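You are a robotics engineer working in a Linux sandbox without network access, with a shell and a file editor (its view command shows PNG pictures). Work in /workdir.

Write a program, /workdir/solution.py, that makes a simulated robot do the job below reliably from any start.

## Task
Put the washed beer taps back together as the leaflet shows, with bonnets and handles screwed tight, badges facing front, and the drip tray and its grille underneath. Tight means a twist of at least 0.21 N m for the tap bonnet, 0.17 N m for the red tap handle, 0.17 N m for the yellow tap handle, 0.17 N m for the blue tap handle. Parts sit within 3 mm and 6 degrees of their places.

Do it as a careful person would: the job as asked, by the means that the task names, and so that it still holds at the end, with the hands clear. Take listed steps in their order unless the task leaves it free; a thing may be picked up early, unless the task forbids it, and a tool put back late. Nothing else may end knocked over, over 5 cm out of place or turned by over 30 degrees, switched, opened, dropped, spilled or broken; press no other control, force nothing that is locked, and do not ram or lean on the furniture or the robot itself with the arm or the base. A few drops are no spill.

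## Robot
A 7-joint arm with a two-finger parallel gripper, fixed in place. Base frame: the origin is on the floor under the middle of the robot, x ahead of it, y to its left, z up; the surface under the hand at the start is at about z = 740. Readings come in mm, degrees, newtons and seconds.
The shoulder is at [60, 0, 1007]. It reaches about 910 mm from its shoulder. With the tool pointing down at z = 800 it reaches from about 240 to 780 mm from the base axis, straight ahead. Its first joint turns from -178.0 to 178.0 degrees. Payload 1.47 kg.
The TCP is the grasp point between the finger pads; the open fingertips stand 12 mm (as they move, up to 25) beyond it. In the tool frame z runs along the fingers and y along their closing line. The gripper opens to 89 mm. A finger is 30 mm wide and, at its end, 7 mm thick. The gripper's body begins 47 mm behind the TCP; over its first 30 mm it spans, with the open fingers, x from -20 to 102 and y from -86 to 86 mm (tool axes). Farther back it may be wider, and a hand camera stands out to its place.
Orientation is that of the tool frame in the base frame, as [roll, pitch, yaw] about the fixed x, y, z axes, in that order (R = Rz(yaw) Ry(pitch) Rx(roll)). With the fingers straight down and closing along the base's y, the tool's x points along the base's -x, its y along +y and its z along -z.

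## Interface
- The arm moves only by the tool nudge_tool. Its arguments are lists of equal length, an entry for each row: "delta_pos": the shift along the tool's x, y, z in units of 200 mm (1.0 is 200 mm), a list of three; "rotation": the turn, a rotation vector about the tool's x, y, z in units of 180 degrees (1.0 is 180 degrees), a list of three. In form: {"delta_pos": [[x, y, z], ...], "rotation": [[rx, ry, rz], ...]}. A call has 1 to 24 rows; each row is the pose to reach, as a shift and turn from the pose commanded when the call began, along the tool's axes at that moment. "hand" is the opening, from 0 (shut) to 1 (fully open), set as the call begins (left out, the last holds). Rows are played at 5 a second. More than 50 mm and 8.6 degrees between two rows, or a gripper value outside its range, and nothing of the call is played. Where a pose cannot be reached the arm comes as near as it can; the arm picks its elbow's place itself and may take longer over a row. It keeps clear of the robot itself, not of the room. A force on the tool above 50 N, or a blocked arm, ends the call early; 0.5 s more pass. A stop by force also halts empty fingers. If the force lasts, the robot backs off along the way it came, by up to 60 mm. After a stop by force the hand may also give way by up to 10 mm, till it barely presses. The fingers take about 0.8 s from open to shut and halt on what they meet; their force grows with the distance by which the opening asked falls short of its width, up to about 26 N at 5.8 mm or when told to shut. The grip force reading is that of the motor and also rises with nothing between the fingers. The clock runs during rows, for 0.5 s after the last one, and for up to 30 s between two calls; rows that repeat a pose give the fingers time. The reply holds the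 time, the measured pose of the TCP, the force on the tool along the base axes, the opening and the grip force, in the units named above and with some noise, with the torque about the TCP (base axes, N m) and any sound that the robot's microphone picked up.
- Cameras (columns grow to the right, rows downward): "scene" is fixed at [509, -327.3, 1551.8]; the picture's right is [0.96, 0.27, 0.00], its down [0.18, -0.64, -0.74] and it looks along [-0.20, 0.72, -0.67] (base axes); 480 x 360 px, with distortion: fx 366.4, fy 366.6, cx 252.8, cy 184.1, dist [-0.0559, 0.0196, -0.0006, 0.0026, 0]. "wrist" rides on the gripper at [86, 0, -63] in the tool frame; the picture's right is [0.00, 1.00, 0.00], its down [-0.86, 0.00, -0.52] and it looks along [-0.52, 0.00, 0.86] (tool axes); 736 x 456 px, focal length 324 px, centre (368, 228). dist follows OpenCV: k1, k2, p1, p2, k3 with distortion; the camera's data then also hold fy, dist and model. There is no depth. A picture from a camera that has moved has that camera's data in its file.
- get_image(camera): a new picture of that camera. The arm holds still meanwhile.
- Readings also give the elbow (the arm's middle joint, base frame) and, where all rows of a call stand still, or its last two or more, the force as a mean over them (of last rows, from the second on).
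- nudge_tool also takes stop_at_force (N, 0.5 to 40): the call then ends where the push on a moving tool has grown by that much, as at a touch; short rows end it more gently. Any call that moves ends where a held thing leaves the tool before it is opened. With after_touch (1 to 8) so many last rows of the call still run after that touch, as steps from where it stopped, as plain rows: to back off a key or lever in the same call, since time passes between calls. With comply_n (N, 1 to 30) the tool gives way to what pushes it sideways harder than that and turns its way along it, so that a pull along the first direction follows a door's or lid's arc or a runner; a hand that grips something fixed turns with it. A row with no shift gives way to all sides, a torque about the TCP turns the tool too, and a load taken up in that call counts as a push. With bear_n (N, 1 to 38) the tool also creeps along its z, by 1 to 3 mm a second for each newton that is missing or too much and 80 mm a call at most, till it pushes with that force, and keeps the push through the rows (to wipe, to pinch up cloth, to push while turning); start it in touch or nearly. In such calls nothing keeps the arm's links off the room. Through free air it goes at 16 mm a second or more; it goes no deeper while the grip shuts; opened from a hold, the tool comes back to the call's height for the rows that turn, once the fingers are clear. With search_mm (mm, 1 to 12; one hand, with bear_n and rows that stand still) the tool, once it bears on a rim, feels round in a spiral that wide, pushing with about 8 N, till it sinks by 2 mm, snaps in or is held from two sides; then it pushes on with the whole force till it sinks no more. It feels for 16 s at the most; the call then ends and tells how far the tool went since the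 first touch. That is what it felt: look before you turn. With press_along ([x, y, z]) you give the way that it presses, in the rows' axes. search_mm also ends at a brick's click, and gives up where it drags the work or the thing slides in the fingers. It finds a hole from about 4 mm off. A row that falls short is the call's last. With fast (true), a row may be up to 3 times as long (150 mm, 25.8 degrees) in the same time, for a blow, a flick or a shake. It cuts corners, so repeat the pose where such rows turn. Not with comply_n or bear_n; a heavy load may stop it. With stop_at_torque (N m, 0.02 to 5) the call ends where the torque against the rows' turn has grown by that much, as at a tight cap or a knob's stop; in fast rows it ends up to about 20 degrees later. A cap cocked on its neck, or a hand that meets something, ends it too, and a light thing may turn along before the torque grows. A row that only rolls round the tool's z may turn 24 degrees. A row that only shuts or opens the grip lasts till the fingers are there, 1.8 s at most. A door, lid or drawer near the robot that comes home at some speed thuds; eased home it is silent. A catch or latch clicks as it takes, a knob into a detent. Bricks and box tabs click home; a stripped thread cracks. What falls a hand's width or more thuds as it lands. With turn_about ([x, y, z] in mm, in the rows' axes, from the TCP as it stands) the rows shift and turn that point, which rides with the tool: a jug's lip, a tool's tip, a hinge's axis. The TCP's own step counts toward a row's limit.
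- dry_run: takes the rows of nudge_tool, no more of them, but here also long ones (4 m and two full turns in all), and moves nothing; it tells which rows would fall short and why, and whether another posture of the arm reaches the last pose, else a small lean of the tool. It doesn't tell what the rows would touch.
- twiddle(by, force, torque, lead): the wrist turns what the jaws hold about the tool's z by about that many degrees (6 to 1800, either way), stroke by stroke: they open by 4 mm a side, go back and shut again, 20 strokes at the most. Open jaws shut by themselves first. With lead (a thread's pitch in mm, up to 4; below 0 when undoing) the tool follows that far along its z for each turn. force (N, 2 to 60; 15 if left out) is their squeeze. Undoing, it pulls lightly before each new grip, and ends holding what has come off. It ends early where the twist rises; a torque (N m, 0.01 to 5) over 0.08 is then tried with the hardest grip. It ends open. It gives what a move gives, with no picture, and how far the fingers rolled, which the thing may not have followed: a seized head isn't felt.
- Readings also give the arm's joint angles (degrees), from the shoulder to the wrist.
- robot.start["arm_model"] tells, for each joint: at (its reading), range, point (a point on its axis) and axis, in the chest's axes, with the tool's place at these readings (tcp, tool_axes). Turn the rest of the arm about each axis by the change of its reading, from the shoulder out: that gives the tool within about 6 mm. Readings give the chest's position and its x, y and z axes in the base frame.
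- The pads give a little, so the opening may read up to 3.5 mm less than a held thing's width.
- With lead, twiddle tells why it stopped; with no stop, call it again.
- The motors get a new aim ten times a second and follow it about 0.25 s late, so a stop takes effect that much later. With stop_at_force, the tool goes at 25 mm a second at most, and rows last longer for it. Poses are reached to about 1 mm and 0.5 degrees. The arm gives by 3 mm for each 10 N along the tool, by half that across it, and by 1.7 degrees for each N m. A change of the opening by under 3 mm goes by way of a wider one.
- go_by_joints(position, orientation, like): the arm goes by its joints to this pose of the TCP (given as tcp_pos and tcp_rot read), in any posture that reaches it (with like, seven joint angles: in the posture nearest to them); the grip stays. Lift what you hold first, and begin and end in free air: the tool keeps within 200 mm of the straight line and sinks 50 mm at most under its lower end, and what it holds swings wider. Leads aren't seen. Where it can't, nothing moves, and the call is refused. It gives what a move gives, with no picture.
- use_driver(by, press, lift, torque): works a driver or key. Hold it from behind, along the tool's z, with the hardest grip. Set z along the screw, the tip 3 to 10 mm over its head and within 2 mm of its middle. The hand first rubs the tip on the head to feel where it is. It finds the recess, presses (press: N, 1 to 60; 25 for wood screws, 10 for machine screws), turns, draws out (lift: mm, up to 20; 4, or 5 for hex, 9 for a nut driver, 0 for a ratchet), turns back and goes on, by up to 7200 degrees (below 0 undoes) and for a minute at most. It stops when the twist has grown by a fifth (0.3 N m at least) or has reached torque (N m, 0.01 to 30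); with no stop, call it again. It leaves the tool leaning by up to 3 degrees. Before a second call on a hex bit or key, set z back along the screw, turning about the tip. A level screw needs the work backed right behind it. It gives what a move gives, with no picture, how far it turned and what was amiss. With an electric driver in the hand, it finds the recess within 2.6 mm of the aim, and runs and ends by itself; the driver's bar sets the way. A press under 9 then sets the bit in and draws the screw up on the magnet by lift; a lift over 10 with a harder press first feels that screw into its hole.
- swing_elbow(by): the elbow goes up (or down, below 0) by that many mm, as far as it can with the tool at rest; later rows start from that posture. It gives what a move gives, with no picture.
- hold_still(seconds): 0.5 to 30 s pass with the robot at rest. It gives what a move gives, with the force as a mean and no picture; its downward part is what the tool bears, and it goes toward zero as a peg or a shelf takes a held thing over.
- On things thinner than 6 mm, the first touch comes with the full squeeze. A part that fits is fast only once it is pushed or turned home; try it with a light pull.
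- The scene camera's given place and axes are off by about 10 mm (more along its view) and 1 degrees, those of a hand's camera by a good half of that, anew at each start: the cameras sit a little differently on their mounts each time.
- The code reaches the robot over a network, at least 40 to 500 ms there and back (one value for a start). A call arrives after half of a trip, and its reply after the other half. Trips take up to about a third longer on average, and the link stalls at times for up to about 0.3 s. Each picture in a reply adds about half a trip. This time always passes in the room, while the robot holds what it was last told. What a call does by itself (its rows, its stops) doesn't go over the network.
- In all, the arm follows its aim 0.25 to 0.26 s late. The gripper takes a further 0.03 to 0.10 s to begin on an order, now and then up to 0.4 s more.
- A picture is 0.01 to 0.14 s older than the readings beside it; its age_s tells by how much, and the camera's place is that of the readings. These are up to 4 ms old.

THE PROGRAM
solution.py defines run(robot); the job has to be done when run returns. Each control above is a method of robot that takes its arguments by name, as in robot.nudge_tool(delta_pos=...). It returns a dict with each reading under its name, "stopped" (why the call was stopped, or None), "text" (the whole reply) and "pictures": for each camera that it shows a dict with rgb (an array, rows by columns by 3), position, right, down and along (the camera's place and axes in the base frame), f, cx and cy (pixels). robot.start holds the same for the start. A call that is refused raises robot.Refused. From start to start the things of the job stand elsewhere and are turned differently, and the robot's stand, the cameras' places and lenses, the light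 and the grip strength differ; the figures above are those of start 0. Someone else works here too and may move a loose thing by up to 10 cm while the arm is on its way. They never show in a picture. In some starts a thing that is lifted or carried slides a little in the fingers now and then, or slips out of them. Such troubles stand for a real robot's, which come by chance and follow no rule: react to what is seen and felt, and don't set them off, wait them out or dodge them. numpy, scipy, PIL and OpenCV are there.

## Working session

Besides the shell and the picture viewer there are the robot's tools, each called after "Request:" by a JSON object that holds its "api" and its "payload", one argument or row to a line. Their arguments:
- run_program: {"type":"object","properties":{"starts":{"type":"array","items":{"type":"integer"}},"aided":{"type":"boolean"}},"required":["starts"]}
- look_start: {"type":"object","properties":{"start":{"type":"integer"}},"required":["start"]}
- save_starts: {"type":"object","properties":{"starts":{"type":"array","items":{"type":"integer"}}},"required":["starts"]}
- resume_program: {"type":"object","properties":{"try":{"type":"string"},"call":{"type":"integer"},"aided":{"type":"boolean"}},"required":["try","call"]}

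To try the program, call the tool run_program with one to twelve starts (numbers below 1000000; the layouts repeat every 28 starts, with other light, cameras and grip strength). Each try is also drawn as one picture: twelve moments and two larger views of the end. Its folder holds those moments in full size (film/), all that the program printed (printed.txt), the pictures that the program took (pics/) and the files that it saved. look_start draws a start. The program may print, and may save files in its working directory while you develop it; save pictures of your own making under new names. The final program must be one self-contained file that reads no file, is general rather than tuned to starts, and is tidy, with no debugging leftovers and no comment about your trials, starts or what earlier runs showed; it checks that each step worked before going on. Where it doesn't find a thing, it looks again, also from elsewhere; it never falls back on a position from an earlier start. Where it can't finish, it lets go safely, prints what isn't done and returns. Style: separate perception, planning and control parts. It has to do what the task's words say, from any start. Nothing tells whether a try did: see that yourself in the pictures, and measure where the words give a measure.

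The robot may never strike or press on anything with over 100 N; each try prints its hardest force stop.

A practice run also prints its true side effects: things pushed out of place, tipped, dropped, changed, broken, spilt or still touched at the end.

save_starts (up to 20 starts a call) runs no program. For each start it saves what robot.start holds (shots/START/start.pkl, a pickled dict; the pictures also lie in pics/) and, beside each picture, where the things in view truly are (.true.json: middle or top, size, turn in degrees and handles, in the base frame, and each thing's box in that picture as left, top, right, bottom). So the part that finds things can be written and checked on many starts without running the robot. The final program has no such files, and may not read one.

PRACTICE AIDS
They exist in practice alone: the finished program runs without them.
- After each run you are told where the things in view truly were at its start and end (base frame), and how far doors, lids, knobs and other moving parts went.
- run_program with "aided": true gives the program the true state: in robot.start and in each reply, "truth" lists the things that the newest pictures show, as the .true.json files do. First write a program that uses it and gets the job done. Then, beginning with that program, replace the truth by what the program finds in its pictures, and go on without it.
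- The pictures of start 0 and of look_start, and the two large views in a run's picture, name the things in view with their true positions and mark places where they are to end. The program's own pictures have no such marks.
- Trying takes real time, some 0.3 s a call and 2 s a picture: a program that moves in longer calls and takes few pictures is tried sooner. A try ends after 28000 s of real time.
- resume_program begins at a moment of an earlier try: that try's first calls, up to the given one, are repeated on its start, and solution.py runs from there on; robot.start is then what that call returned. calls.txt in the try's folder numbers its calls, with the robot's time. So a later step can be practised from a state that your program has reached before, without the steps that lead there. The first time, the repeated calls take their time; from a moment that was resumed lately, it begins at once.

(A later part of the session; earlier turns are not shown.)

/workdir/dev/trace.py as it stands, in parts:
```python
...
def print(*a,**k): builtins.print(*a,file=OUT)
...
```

Request:
{"api": "run_program", "payload": {
  "starts": [1034,1035,1036,1037,1038,1039,1040,1041,1042,1043],
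  "aided": false
}}

```text
start 1034: the program ran to its end; ended at 1009 s after 467 calls; force stops 0; side effects: none; picture: runs/046_start1034/film.png
truly, at the start (base frame, mm): ball washer middle [495.0, -85.0, 745.0], turned -140.0 degrees; seal ring middle [404.0, 163.0, 744.0], turned 114.0 degrees; brass collar middle [679.0, -234.0, 746.0], turned 59.0 degrees; red badge middle [690.0, 479.0, 785.0], turned -90.0 degrees; ball washer middle [500.0, -156.0, 745.0], turned 133.0 degrees; seal ring middle [441.0, -185.0, 744.0], turned 55.0 degrees; brass collar middle [539.0, -105.0, 746.0], turned 29.0 degrees; yellow badge middle [770.0, 479.0, 785.0], turned -90.0 degrees; ball washer middle [436.0, -36.0, 745.0], turned 12.0 degrees; seal ring middle [493.0, -236.0, 744.0], turned 94.0 degrees; brass collar middle [560.0, -149.0, 746.0], turned -77.0 degrees; blue badge middle [610.0, 478.0, 785.0], turned -90.0 degrees; drip tray middle [485.0, 182.0, 752.0], turned -93.0 degrees; drip grille middle [758.0, -147.0, 751.0], turned -93.0 degrees; tap bonnet middle [569.0, 11.0, 755.0], turned 60.0 degrees; red tap handle middle [616.0, 337.0, 796.0], turned 88.0 degrees
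truly, at the end (base frame, mm): brass collar middle [653.0, 89.0, 977.0], turned 58.0 degrees; red badge middle [725.0, 241.0, 993.0], turned -88.0 degrees; brass collar middle [653.0, 166.0, 977.0], turned 24.0 degrees; yellow badge middle [725.0, 166.0, 993.0], turned -90.0 degrees; brass collar middle [654.0, 242.0, 977.0], turned -74.0 degrees; blue badge middle [725.0, 89.0, 993.0], turned -90.0 degrees; drip tray middle [619.0, 165.0, 757.0], turned -90.0 degrees; drip grille middle [617.0, 165.0, 770.0], turned -90.0 degrees; tap bonnet middle [653.0, 241.0, 956.0], turned 26.0 degrees; red tap handle middle [653.0, 241.0, 1025.0], turned 73.0 degrees; tap bonnet middle [653.0, 89.0, 956.0], turned 80.0 degrees; yellow tap handle middle [653.0, 165.0, 1025.0], turned -162.0 degrees; tap bonnet middle [653.0, 165.0, 956.0], turned -127.0 degrees; blue tap handle middle [653.0, 89.0, 1025.0], turned 142.0 degrees; handle rest middle [616.0, 337.0, 754.0], turned -92.0 degrees
All parts are in place, and the bonnets and handles are tight.

start 1035: the program ran to its end; ended at 1009 s after 494 calls; force stops 0; side effects: none; picture: runs/046_start1035/film.png
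truly, at the start (base frame, mm): ball washer middle [235.0, -419.0, 745.0], turned -51.0 degrees; seal ring middle [299.0, -211.0, 744.0], turned -80.0 degrees; brass collar middle [234.0, -275.0, 746.0], turned 127.0 degrees; red badge middle [670.0, 33.0, 785.0], turned -133.0 degrees; ball washer middle [191.0, -448.0, 745.0], turned -2.0 degrees; seal ring middle [174.0, -279.0, 744.0], turned -41.0 degrees; brass collar middle [558.0, -435.0, 746.0], turned 118.0 degrees; yellow badge middle [728.0, -22.0, 785.0], turned -133.0 degrees; ball washer middle [357.0, -358.0, 745.0], turned 78.0 degrees; seal ring middle [669.0, -343.0, 744.0], turned -101.0 degrees; brass collar middle [218.0, -365.0, 746.0], turned 140.0 degrees; blue badge middle [611.0, 87.0, 785.0], turned -133.0 degrees; drip tray middle [422.0, -117.0, 752.0], turned -141.0 degrees; drip grille middle [433.0, -531.0, 751.0], turned -136.0 degrees; tap bonnet middle [362.0, -289.0, 755.0], turned 40.0 degrees; red tap handle middle [668.0, -91.0, 796.0], turned 44.0 degrees
truly, at the end (base frame, mm): brass collar middle [490.0, -293.0, 977.0], turned 122.0 degrees; red badge middle [647.0, -236.0, 993.0], turned -135.0 degrees; brass collar middle [597.0, -186.0, 977.0], turned 108.0 degrees; yellow badge middle [594.0, -290.0, 993.0], turned -135.0 degrees; brass collar middle [543.0, -240.0, 977.0], turned 143.0 degrees; blue badge middle [540.0, -344.0, 993.0], turned -135.0 degrees; drip tray middle [519.0, -215.0, 757.0], turned -135.0 degrees; drip grille middle [518.0, -215.0, 770.0], turned -135.0 degrees; tap bonnet middle [543.0, -239.0, 956.0], turned 101.0 degrees; red tap handle middle [597.0, -185.0, 1025.0], turned 48.0 degrees; tap bonnet middle [597.0, -185.0, 956.0],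 turned 92.0 degrees; yellow tap handle middle [543.0, -239.0, 1025.0], turned 40.0 degrees; tap bonnet middle [489.0, -293.0, 956.0], turned 96.0 degrees; blue tap handle middle [489.0, -293.0, 1025.0], turned 80.0 degrees; handle rest middle [668.0, -90.0, 754.0], turned -136.0 degrees; badge rest middle [669.0, 32.0, 750.0], turned -43.0 degrees
All parts are in place, and the bonnets and handles are tight.

start 1036: the program ran to its end; ended at 1059 s after 485 calls; force stops 0; side effects: none; picture: runs/046_start1036/film.png
truly, at the start (base frame, mm): ball washer middle [440.0, 317.0, 745.0], turned 11.0 degrees; seal ring middle [511.0, 457.0, 744.0], turned -159.0 degrees; brass collar middle [361.0, 174.0, 746.0], turned -163.0 degrees; red badge middle [86.0, 649.0, 785.0], turned -46.0 degrees; ball washer middle [478.0, 433.0, 745.0], turned 169.0 degrees; seal ring middle [341.0, 216.0, 744.0], turned -75.0 degrees; brass collar middle [389.0, 72.0, 746.0], turned -39.0 degrees; yellow badge middle [144.0, 704.0, 785.0], turned -46.0 degrees; ball washer middle [280.0, 197.0, 745.0], turned -133.0 degrees; seal ring middle [462.0, 514.0, 744.0], turned -165.0 degrees; brass collar middle [456.0, 266.0, 746.0], turned 18.0 degrees; blue badge middle [29.0, 594.0, 785.0], turned -46.0 degrees; drip tray middle [186.0, 345.0, 752.0], turned -41.0 degrees; drip grille middle [559.0, 308.0, 751.0], turned -41.0 degrees; tap bonnet middle [387.0, 265.0, 755.0], turned 136.0 degrees; red tap handle middle [182.0, 586.0, 796.0], turned -173.0 degrees
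truly, at the end (base frame, mm): brass collar middle [364.0, 419.0, 977.0], turned -160.0 degrees; red badge middle [307.0, 577.0, 993.0], turned -45.0 degrees; brass collar middle [310.0, 473.0, 977.0], turned -36.0 degrees; yellow badge middle [361.0, 524.0, 993.0], turned -45.0 degrees; brass collar middle [257.0, 526.0, 977.0], turned 17.0 degrees; blue badge middle [415.0, 469.0, 993.0], turned -45.0 degrees; drip tray middle [285.0, 449.0, 757.0], turned -45.0 degrees; drip grille middle [286.0, 448.0, 770.0], turned -45.0 degrees; tap bonnet middle [363.0, 419.0, 956.0], turned 145.0 degrees; red tap handle middle [256.0, 526.0, 1025.0], turned -171.0 degrees; tap bonnet middle [256.0, 526.0, 956.0], turned 156.0 degrees; yellow tap handle middle [310.0, 472.0, 1025.0], turned -108.0 degrees; tap bonnet middle [310.0, 472.0, 956.0], turned -130.0 degrees; blue tap handle middle [363.0, 419.0, 1025.0], turned 124.0 degrees; handle rest middle [182.0, 567.0, 754.0], turned -42.0 degrees; badge rest middle [87.0, 648.0, 750.0], turned 44.0 degrees
All parts are in place, and the bonnets and handles are tight.

start 1037: the program ran to its end; ended at 993 s after 459 calls; force stops 0; side effects: none; picture: runs/046_start1037/film.png
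truly, at the start (base frame, mm): ball washer middle [387.0, 207.0, 745.0], turned 84.0 degrees; seal ring middle [405.0, 263.0, 744.0], turned 82.0 degrees; brass collar middle [580.0, 231.0, 746.0], turned 139.0 degrees; red badge middle [171.0, 641.0, 785.0], turned -45.0 degrees; ball washer middle [563.0, 450.0, 745.0], turned 120.0 degrees; seal ring middle [454.0, 184.0, 744.0], turned -59.0 degrees; brass collar middle [522.0, 518.0, 746.0], turned 24.0 degrees; yellow badge middle [228.0, 698.0, 785.0], turned -45.0 degrees; ball washer middle [445.0, 87.0, 745.0], turned 97.0 degrees; seal ring middle [150.0, 500.0, 744.0], turned 168.0 degrees; brass collar middle [647.0, 249.0, 746.0], turned -130.0 degrees; blue badge middle [115.0, 585.0, 785.0], turned -45.0 degrees; drip tray middle [266.0, 351.0, 752.0], turned -51.0 degrees; drip grille middle [664.0, 332.0, 751.0], turned -45.0 degrees; tap bonnet middle [521.0, 337.0, 755.0], turned 147.0 degrees; red tap handle middle [282.0, 641.0, 796.0], turned 134.0 degrees
truly, at the end (base frame, mm): brass collar middle [434.0, 419.0, 977.0], turned 137.0 degrees; red badge middle [378.0, 577.0, 993.0], turned -44.0 degrees; brass collar middle [327.0, 527.0, 977.0], turned 17.0 degrees; yellow badge middle [431.0, 524.0, 993.0], turned -45.0 degrees; brass collar middle [380.0, 472.0, 977.0], turned -123.0 degrees; blue badge middle [485.0, 469.0, 993.0], turned -46.0 degrees; drip tray middle [357.0, 448.0, 757.0], turned -45.0 degrees; drip grille middle [356.0, 447.0, 770.0], turned -45.0 degrees; tap bonnet middle [327.0, 526.0, 956.0], turned -145.0 degrees; red tap handle middle [327.0, 526.0, 1025.0], turned 139.0 degrees; tap bonnet middle [380.0, 472.0, 956.0], turned -118.0 degrees; yellow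 tap handle middle [380.0, 472.0, 1025.0], turned 86.0 degrees; tap bonnet middle [434.0, 419.0, 956.0], turned 171.0 degrees; blue tap handle middle [434.0, 419.0, 1025.0], turned 124.0 degrees; handle rest middle [282.0, 641.0, 754.0], turned -46.0 degrees; badge rest middle [172.0, 640.0, 750.0], turned 45.0 degrees
All parts are in place, and the bonnets and handles are tight.

start 1038: the program ran to its end; ended at 1224 s after 490 calls; force stops 0; side effects: none; picture: runs/046_start1038/film.png
truly, at the start (base frame, mm): ball washer middle [508.0, 174.0, 745.0], turned -32.0 degrees; seal ring middle [377.0, 207.0, 744.0], turned -54.0 degrees; brass collar middle [500.0, 255.0, 746.0], turned -58.0 degrees; red badge middle [100.0, 602.0, 785.0], turned -49.0 degrees; ball washer middle [238.0, 267.0, 745.0], turned 44.0 degrees; seal ring middle [343.0, 227.0, 744.0], turned -58.0 degrees; brass collar middle [445.0, 179.0, 746.0], turned 108.0 degrees; yellow badge middle [160.0, 655.0, 785.0], turned -49.0 degrees; ball washer middle [358.0, 275.0, 745.0], turned -116.0 degrees; seal ring middle [447.0, 623.0, 744.0], turned -89.0 degrees; brass collar middle [552.0, 525.0, 746.0], turned -42.0 degrees; blue badge middle [40.0, 550.0, 785.0], turned -49.0 degrees; drip tray middle [245.0, 375.0, 752.0], turned -48.0 degrees; drip grille middle [666.0, 341.0, 751.0], turned -53.0 degrees; tap bonnet middle [471.0, 309.0, 755.0], turned 164.0 degrees; red tap handle middle [244.0, 606.0, 796.0], turned 66.0 degrees
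truly, at the end (base frame, mm): brass collar middle [435.0, 418.0, 977.0], turned -59.0 degrees; red badge middle [377.0, 577.0, 993.0], turned -45.0 degrees; brass collar middle [381.0, 473.0, 977.0], turned 103.0 degrees; yellow badge middle [431.0, 524.0, 993.0], turned -46.0 degrees; brass collar middle [326.0, 527.0, 977.0], turned -39.0 degrees; blue badge middle [485.0, 470.0, 993.0], turned -45.0 degrees; drip tray middle [357.0, 448.0, 757.0], turned -45.0 degrees; drip grille middle [356.0, 448.0, 770.0], turned -45.0 degrees; tap bonnet middle [327.0, 526.0, 956.0], turned -161.0 degrees; red tap handle middle [327.0, 526.0, 1025.0], turned 68.0 degrees; tap bonnet middle [380.0, 472.0, 956.0], turned -103.0 degrees; yellow tap handle middle [380.0, 472.0, 1025.0], turned 153.0 degrees; tap bonnet middle [434.0, 419.0, 956.0], turned 170.0 degrees; blue tap handle middle [434.0, 419.0, 1025.0], turned 117.0 degrees; handle rest middle [246.0, 621.0, 754.0], turned -42.0 degrees; badge rest middle [100.0, 602.0, 750.0], turned 41.0 degrees
All parts are in place, and the bonnets and handles are tight.

start 1039: the program ran to its end; ended at 1128 s after 475 calls; force stops 0; side effects: none; picture: runs/046_start1039/film.png
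truly, at the start (base frame, mm): ball washer middle [542.0, -84.0, 745.0], turned -173.0 degrees; seal ring middle [474.0, -53.0, 744.0], turned 55.0 degrees; brass collar middle [404.0, -179.0, 746.0], turned -22.0 degrees; red badge middle [556.0, 417.0, 785.0], turned -84.0 degrees; ball washer middle [503.0, -139.0, 745.0], turned 13.0 degrees; seal ring middle [589.0, -307.0, 744.0], turned -68.0 degrees; brass collar middle [511.0, 241.0, 746.0], turned 2.0 degrees; yellow badge middle [636.0, 426.0, 785.0], turned -84.0 degrees; ball washer middle [607.0, -55.0, 745.0], turned -107.0 degrees; seal ring middle [558.0, -233.0, 744.0], turned 132.0 degrees; brass collar middle [425.0, -107.0, 746.0], turned 114.0 degrees; blue badge middle [477.0, 408.0, 785.0], turned -84.0 degrees; drip tray middle [485.0, 98.0, 752.0], turned -103.0 degrees; drip grille middle [752.0, -153.0, 751.0], turned -90.0 degrees; tap bonnet middle [669.0, -30.0, 755.0], turned 92.0 degrees; red tap handle middle [564.0, 319.0, 796.0], turned 92.0 degrees
truly, at the end (base frame, mm): brass collar middle [653.0, 39.0, 977.0], turned -4.0 degrees; red badge middle [725.0, 191.0, 993.0], turned -89.0 degrees; brass collar middle [653.0, 116.0, 977.0], turned 2.0 degrees; yellow badge middle [725.0, 116.0, 993.0], turned -90.0 degrees; brass collar middle [653.0, 192.0, 977.0], turned 111.0 degrees; blue badge middle [725.0, 39.0, 993.0], turned -90.0 degrees; drip tray middle [619.0, 115.0, 757.0], turned -90.0 degrees; drip grille middle [619.0, 116.0, 770.0], turned -90.0 degrees; tap bonnet middle [653.0, 191.0, 956.0], turned 24.0 degrees; red tap handle middle [653.0, 191.0, 1025.0], turned 89.0 degrees; tap bonnet middle [653.0, 115.0, 956.0], turned 131.0 degrees; yellow tap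 handle middle [653.0, 115.0, 1025.0], turned 171.0 degrees; tap bonnet middle [653.0, 39.0, 956.0], turned 92.0 degrees; blue tap handle middle [653.0, 39.0, 1025.0], turned 65.0 degrees; handle rest middle [564.0, 319.0, 754.0], turned -88.0 degrees; badge rest middle [556.0, 416.0, 750.0], turned 6.0 degrees
Setback with the grille (holder): the fingers met something on their way down to it.
All parts are in place, and the bonnets and handles are tight.

start 1040: the program ran to its end; ended at 1058 s after 488 calls; force stops 0; side effects: none; picture: runs/046_start1040/film.png
truly, at the start (base frame, mm): ball washer middle [586.0, 26.0, 745.0], turned -134.0 degrees; seal ring middle [483.0, -240.0, 744.0], turned -79.0 degrees; brass collar middle [393.0, -87.0, 746.0], turned -58.0 degrees; red badge middle [484.0, 431.0, 785.0], turned -85.0 degrees; ball washer middle [620.0, -247.0, 745.0], turned 50.0 degrees; seal ring middle [307.0, -71.0, 744.0], turned 168.0 degrees; brass collar middle [466.0, -5.0, 746.0], turned -122.0 degrees; yellow badge middle [564.0, 438.0, 785.0], turned -85.0 degrees; ball washer middle [413.0, -134.0, 745.0], turned 43.0 degrees; seal ring middle [419.0, -20.0, 744.0], turned 40.0 degrees; brass collar middle [435.0, -223.0, 746.0], turned -151.0 degrees; blue badge middle [404.0, 425.0, 785.0], turned -85.0 degrees; drip tray middle [383.0, 160.0, 752.0], turned -88.0 degrees; drip grille middle [652.0, -103.0, 751.0], turned -90.0 degrees; tap bonnet middle [546.0, -23.0, 755.0], turned 56.0 degrees; red tap handle middle [410.0, 344.0, 796.0], turned 147.0 degrees
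truly, at the end (base frame, mm): brass collar middle [552.0, 242.0, 977.0], turned -112.0 degrees; red badge middle [625.0, 242.0, 993.0], turned -89.0 degrees; brass collar middle [552.0, 166.0, 977.0], turned -124.0 degrees; yellow badge middle [625.0, 166.0, 993.0], turned -90.0 degrees; brass collar middle [553.0, 89.0, 977.0], turned -151.0 degrees; blue badge middle [625.0, 89.0, 993.0], turned -90.0 degrees; drip tray middle [519.0, 165.0, 757.0], turned -90.0 degrees; drip grille middle [519.0, 165.0, 770.0], turned -90.0 degrees; tap bonnet middle [553.0, 241.0, 956.0], turned 133.0 degrees; red tap handle middle [553.0, 241.0, 1025.0], turned 141.0 degrees; tap bonnet middle [553.0, 89.0, 956.0], turned 87.0 degrees; yellow tap handle middle [553.0, 165.0, 1025.0], turned 119.0 degrees; tap bonnet middle [553.0, 165.0, 956.0], turned -177.0 degrees; blue tap handle middle [553.0, 89.0, 1025.0], turned 62.0 degrees; handle rest middle [421.0, 326.0, 754.0], turned -88.0 degrees; badge rest middle [484.0, 431.0, 750.0], turned 5.0 degrees
Setback with the collar (blue): it slipped out of the fingers.
Setback with the handle (blue): it slipped out of the fingers.
All parts are in place, and the bonnets and handles are tight.

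start 1041: the program ran to its end; ended at 1106 s after 454 calls; force stops 0; side effects: none; picture: runs/046_start1041/film.png
truly, at the start (base frame, mm): ball washer middle [592.0, 205.0, 745.0], turned -140.0 degrees; seal ring middle [368.0, 165.0, 744.0], turned 39.0 degrees; brass collar middle [399.0, 322.0, 746.0], turned 54.0 degrees; red badge middle [130.0, 681.0, 785.0], turned -53.0 degrees; ball washer middle [288.0, 213.0, 745.0], turned -23.0 degrees; seal ring middle [486.0, 213.0, 744.0], turned -165.0 degrees; brass collar middle [430.0, 277.0, 746.0], turned 137.0 degrees; yellow badge middle [193.0, 729.0, 785.0], turned -53.0 degrees; ball washer middle [524.0, 133.0, 745.0], turned -168.0 degrees; seal ring middle [454.0, 77.0, 744.0], turned -7.0 degrees; brass collar middle [396.0, 216.0, 746.0], turned 116.0 degrees; blue badge middle [66.0, 632.0, 785.0], turned -53.0 degrees; drip tray middle [262.0, 353.0, 752.0], turned -43.0 degrees; drip grille middle [609.0, 376.0, 751.0], turned -43.0 degrees; tap bonnet middle [465.0, 386.0, 755.0], turned 144.0 degrees; red tap handle middle [216.0, 608.0, 796.0], turned 140.0 degrees
truly, at the end (base frame, mm): brass collar middle [292.0, 562.0, 977.0], turned 49.0 degrees; red badge middle [342.0, 612.0, 993.0], turned -44.0 degrees; brass collar middle [345.0, 508.0, 977.0], turned 136.0 degrees; yellow badge middle [396.0, 559.0, 993.0], turned -45.0 degrees; brass collar middle [399.0, 455.0, 977.0], turned 119.0 degrees; blue badge middle [450.0, 505.0, 993.0], turned -45.0 degrees; drip tray middle [321.0, 483.0, 757.0], turned -45.0 degrees; drip grille middle [320.0, 484.0, 770.0], turned -45.0 degrees; tap bonnet middle [291.0, 561.0, 956.0], turned -139.0 degrees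; red tap handle middle [291.0, 561.0, 1025.0], turned 138.0 degrees; tap bonnet middle [345.0, 508.0, 956.0], turned -97.0 degrees; yellow tap handle middle [345.0, 508.0, 1025.0], turned 7.0 degrees; tap bonnet middle [399.0, 454.0, 956.0], turned 131.0 degrees; blue tap handle middle [399.0, 454.0, 1025.0], turned 125.0 degrees; handle rest middle [216.0, 608.0, 754.0], turned -40.0 degrees; badge rest middle [130.0, 680.0, 750.0], turned 37.0 degrees
All parts are in place, and the bonnets and handles are tight.

start 1042: the program ran to its end; ended at 1102 s after 509 calls; force stops 0; side effects: none; picture: runs/046_start1042/film.png
truly, at the start (base frame, mm): ball washer middle [494.0, -290.0, 745.0], turned 172.0 degrees; seal ring middle [423.0, -271.0, 744.0], turned -25.0 degrees; brass collar middle [652.0, -354.0, 746.0], turned 40.0 degrees; red badge middle [615.0, 344.0, 785.0], turned -92.0 degrees; ball washer middle [454.0, -133.0, 745.0], turned 118.0 degrees; seal ring middle [562.0, -196.0, 744.0], turned 41.0 degrees; brass collar middle [516.0, -128.0, 746.0], turned 123.0 degrees; yellow badge middle [695.0, 341.0, 785.0], turned -92.0 degrees; ball washer middle [697.0, -83.0, 745.0], turned 157.0 degrees; seal ring middle [810.0, -28.0, 744.0], turned -107.0 degrees; brass collar middle [477.0, -245.0, 746.0], turned -154.0 degrees; blue badge middle [535.0, 347.0, 785.0], turned -92.0 degrees; drip tray middle [486.0, 33.0, 752.0], turned -89.0 degrees; drip grille middle [753.0, -233.0, 751.0], turned -105.0 degrees; tap bonnet middle [568.0, -82.0, 755.0], turned 58.0 degrees; red tap handle middle [546.0, 230.0, 796.0], turned 87.0 degrees
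truly, at the end (base frame, mm): brass collar middle [654.0, 65.0, 977.0], turned 35.0 degrees; red badge middle [725.0, 141.0, 993.0], turned -90.0 degrees; brass collar middle [653.0, 142.0, 977.0], turned 126.0 degrees; yellow badge middle [725.0, 66.0, 993.0], turned -90.0 degrees; brass collar middle [654.0, -11.0, 977.0], turned -151.0 degrees; blue badge middle [725.0, -10.0, 993.0], turned -90.0 degrees; drip tray middle [618.0, 65.0, 757.0], turned -90.0 degrees; drip grille middle [617.0, 65.0, 770.0], turned -90.0 degrees; tap bonnet middle [653.0, 141.0, 956.0], turned 65.0 degrees; red tap handle middle [653.0, 141.0, 1025.0], turned 86.0 degrees; tap bonnet middle [653.0, 65.0, 956.0], turned -164.0 degrees; yellow tap handle middle [653.0, 65.0, 1025.0], turned 87.0 degrees; tap bonnet middle [653.0, -11.0, 956.0], turned 128.0 degrees; blue tap handle middle [653.0, -11.0, 1025.0], turned -84.0 degrees; handle rest middle [546.0, 230.0, 754.0], turned -93.0 degrees; badge rest middle [614.0, 344.0, 750.0], turned -2.0 degrees
Setback with the bonnet (red): it is no longer where it was.
All parts are in place, and the bonnets and handles are tight.

start 1043: the program ran to its end; ended at 1077 s after 458 calls; force stops 0; side effects: none; picture: runs/046_start1043/film.png
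truly, at the start (base frame, mm): ball washer middle [373.0, -469.0, 745.0], turned 131.0 degrees; seal ring middle [140.0, -474.0, 744.0], turned 34.0 degrees; brass collar middle [238.0, -569.0, 746.0], turned -113.0 degrees; red badge middle [671.0, -102.0, 785.0], turned -137.0 degrees; ball washer middle [334.0, -485.0, 745.0], turned 94.0 degrees; seal ring middle [196.0, -520.0, 744.0], turned -116.0 degrees; brass collar middle [232.0, -426.0, 746.0], turned 124.0 degrees; yellow badge middle [726.0, -160.0, 785.0], turned -137.0 degrees; ball washer middle [371.0, -569.0, 745.0], turned 63.0 degrees; seal ring middle [222.0, -627.0, 744.0], turned -65.0 degrees; brass collar middle [342.0, -734.0, 746.0], turned -35.0 degrees; blue badge middle [616.0, -43.0, 785.0], turned -137.0 degrees; drip tray middle [374.0, -298.0, 752.0], turned -130.0 degrees; drip grille middle [440.0, -624.0, 751.0], turned -136.0 degrees; tap bonnet middle [411.0, -516.0, 755.0], turned -38.0 degrees; red tap handle middle [632.0, -246.0, 796.0], turned 13.0 degrees
truly, at the end (base frame, mm): brass collar middle [543.0, -380.0, 977.0], turned -113.0 degrees; red badge middle [648.0, -378.0, 993.0], turned -135.0 degrees; brass collar middle [489.0, -434.0, 977.0], turned 129.0 degrees; yellow badge middle [594.0, -431.0, 993.0], turned -135.0 degrees; brass collar middle [597.0, -327.0, 977.0], turned -36.0 degrees; blue badge middle [540.0, -485.0, 993.0], turned -136.0 degrees; drip tray middle [518.0, -357.0, 757.0], turned -135.0 degrees; drip grille middle [518.0, -358.0, 770.0], turned -135.0 degrees; tap bonnet middle [597.0, -327.0, 956.0], turned -17.0 degrees; red tap handle middle [597.0, -327.0, 1025.0], turned 9.0 degrees; tap bonnet middle [543.0, -381.0, 956.0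], turned 153.0 degrees; yellow tap handle middle [543.0, -381.0, 1025.0], turned 47.0 degrees; tap bonnet middle [489.0, -434.0, 956.0], turned 61.0 degrees; blue tap handle middle [489.0, -434.0, 1025.0], turned 39.0 degrees; handle rest middle [634.0, -230.0, 754.0], turned -124.0 degrees; badge rest middle [671.0, -102.0, 750.0], turned -47.0 degrees
All parts are in place, and the bonnets and handles are tight.
```

```bash
cd /workdir && cmp solution.py dev/cand_046.py && cmp solution.py runs/046_start1043/solution.py && echo same; python - <<'E'
import cv2,glob,numpy as np
ims=[]
for s in range(1034,1044):
    f=sorted(glob.glob(f'runs/046_start{s}/film/11_*'))[0]; im=cv2.imread(f); im=cv2.resize(im,(480,360)); cv2.putText(im,str(s),(4,20),0,0.7,(0,255,255),2); ims.append(im)
ims+= [ims[0]*0]*2
cv2.imwrite('v/end046.png',np.vstack([np.hstack(ims[i:i+4]) for i in (0,4,8)]))
# start: yaw, yellow handle xy, red/yellow/blue badge, tray, grille
D={1034:(0,(653,165),(725,241),(725,166),(725,89),(619,165),(617,165)),
1035:(-45,(543,-239),(647,-236),(594,-290),(540,-344),(519,-215),(518,-215)),
1036:(45,(310,472),(307,577),(361,524),(415,469),(285,449),(286,448)),
1037:(45,(380,472),(378,577),(431,524),(485,469),(357,448),(356,447)),
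1038:(45,(380,472),(377,577),(431,524),(485,470),(357,448),(356,448)),
1039:(0,(653,115),(725,191),(725,116),(725,39),(619,115),(619,116)),
1040:(0,(553,165),(625,242),(625,166),(625,89),(519,165),(519,165)),
1041:(45,(345,508),(342,612),(396,559),(450,505),(321,483),(320,484)),
1042:(0,(653,65),(725,141),(725,66),(725,-10),(618,65),(617,65)),
1043:(-45,(543,-381),(648,-378),(594,-431),(540,-485),(518,-357),(518,-358))}
want=np.array([(72,76),(72,0),(72,-76),(-34,0),(-34,0)])
for s,(a,o,*p) in D.items():
    c,n=np.cos(np.radians(a)),np.sin(np.radians(a)); q=(np.array(p)-o)@np.array([[c,-n],[n,c]])
    print(s,np.linalg.norm(q-want,axis=1).round(1))
E
grep -n -i "open(\|pickle\|truth\|debug\|TODO" solution.py; grep -c "print(" solution.py
```

```text
same
1034 [0. 1. 0. 0. 2.]
1035 [0.7 0.1 0.4 0.1 1. ]
1036 [0.4 1.1 0.4 1.4 0.1]
1037 [0.9 1.1 0.4 1.  1. ]
1038 [0.4 1.1 0.9 1.  0.1]
1039 [0. 1. 0. 0. 1.]
1040 [1. 1. 0. 0. 0.]
1041 [0.7 0.1 0.4 1.  1. ]
1042 [0. 1. 1. 1. 2.]
1043 [0.4 0.9 0.7 1.  1.4]
4
```

View /workdir/v/end046.png

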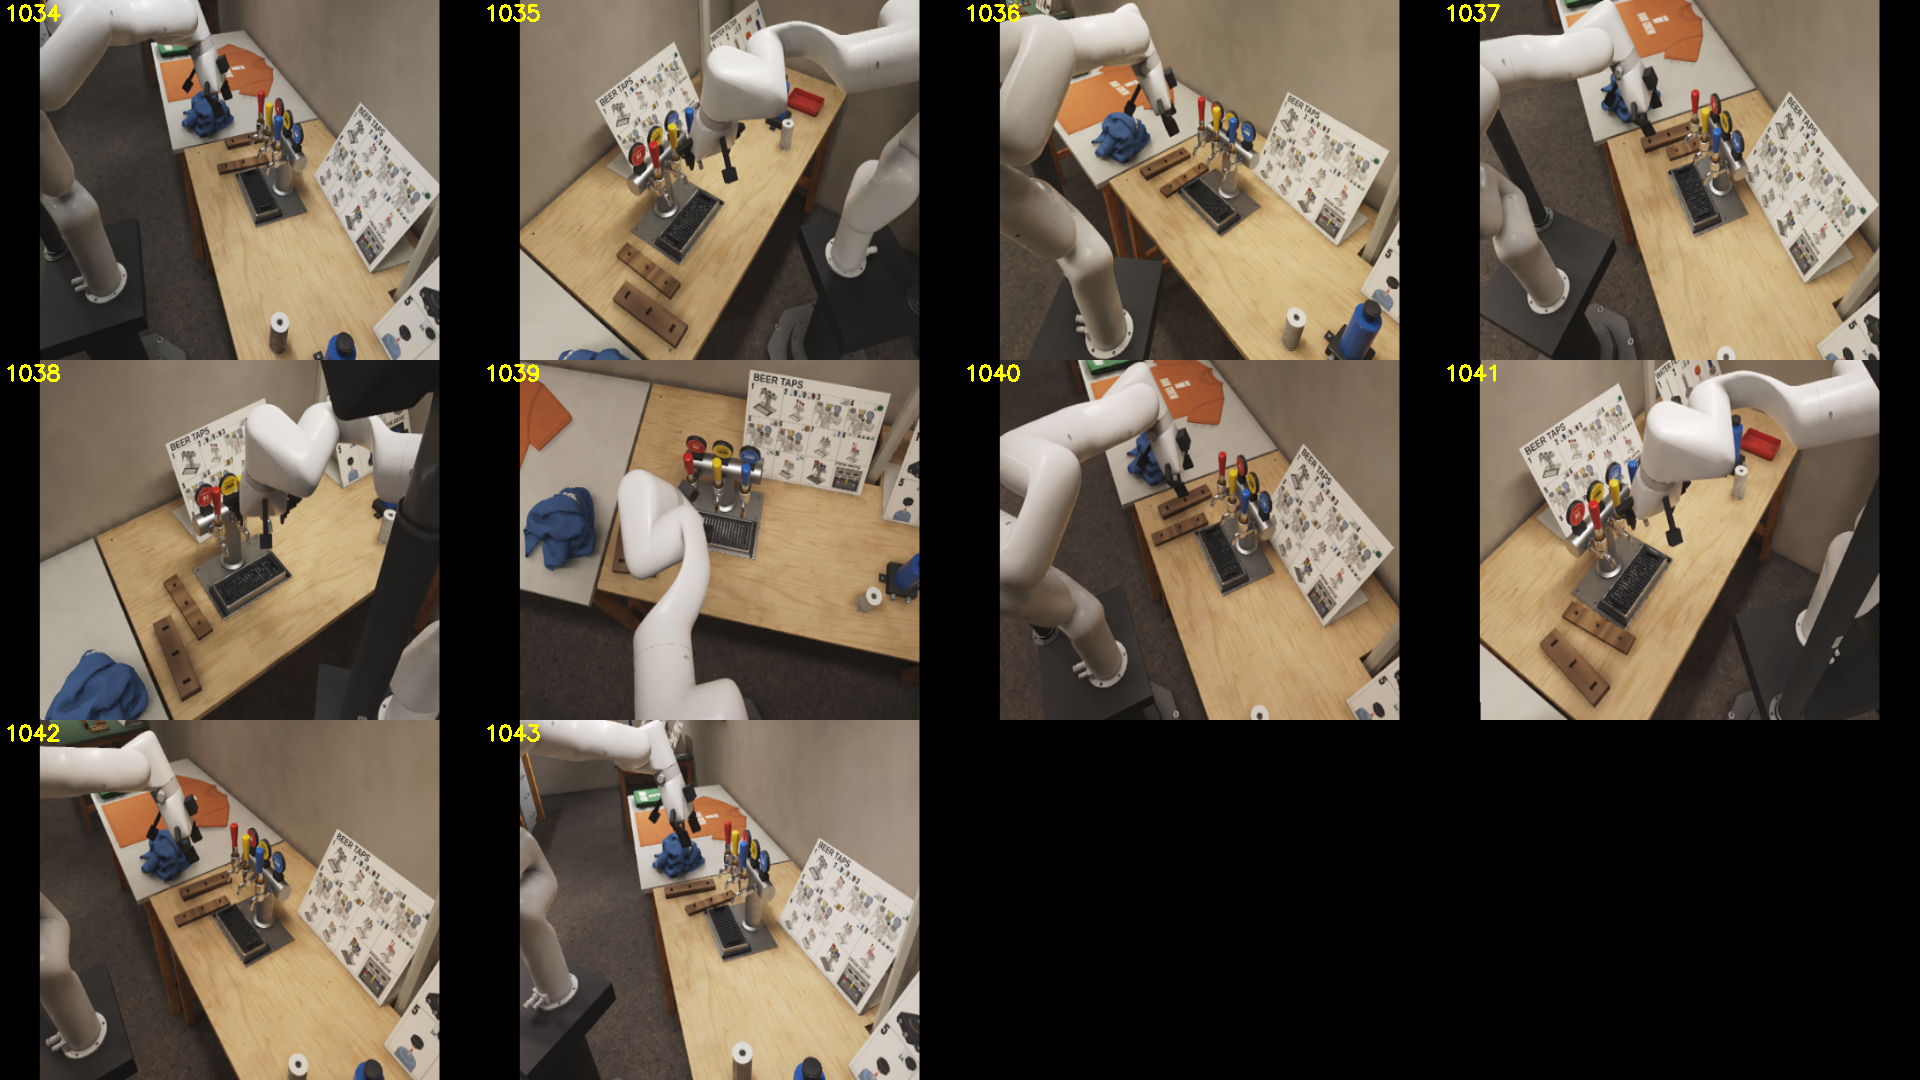

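```bash
cd /workdir && cmp solution.py dev/cand_046.py && echo "identical to tested build" && python3 -m py_compile solution.py && echo compiles && wc -l solution.py && grep -nE "open\(|pickle|np\.load|imread|imwrite|truth" solution.py | head; ls -d */ | head -30
```

```text
identical to tested build
compiles
2877 solution.py
__pycache__/
dev/
pics/
runs/
shots/
src/
src_v1/
start0/
v/
```

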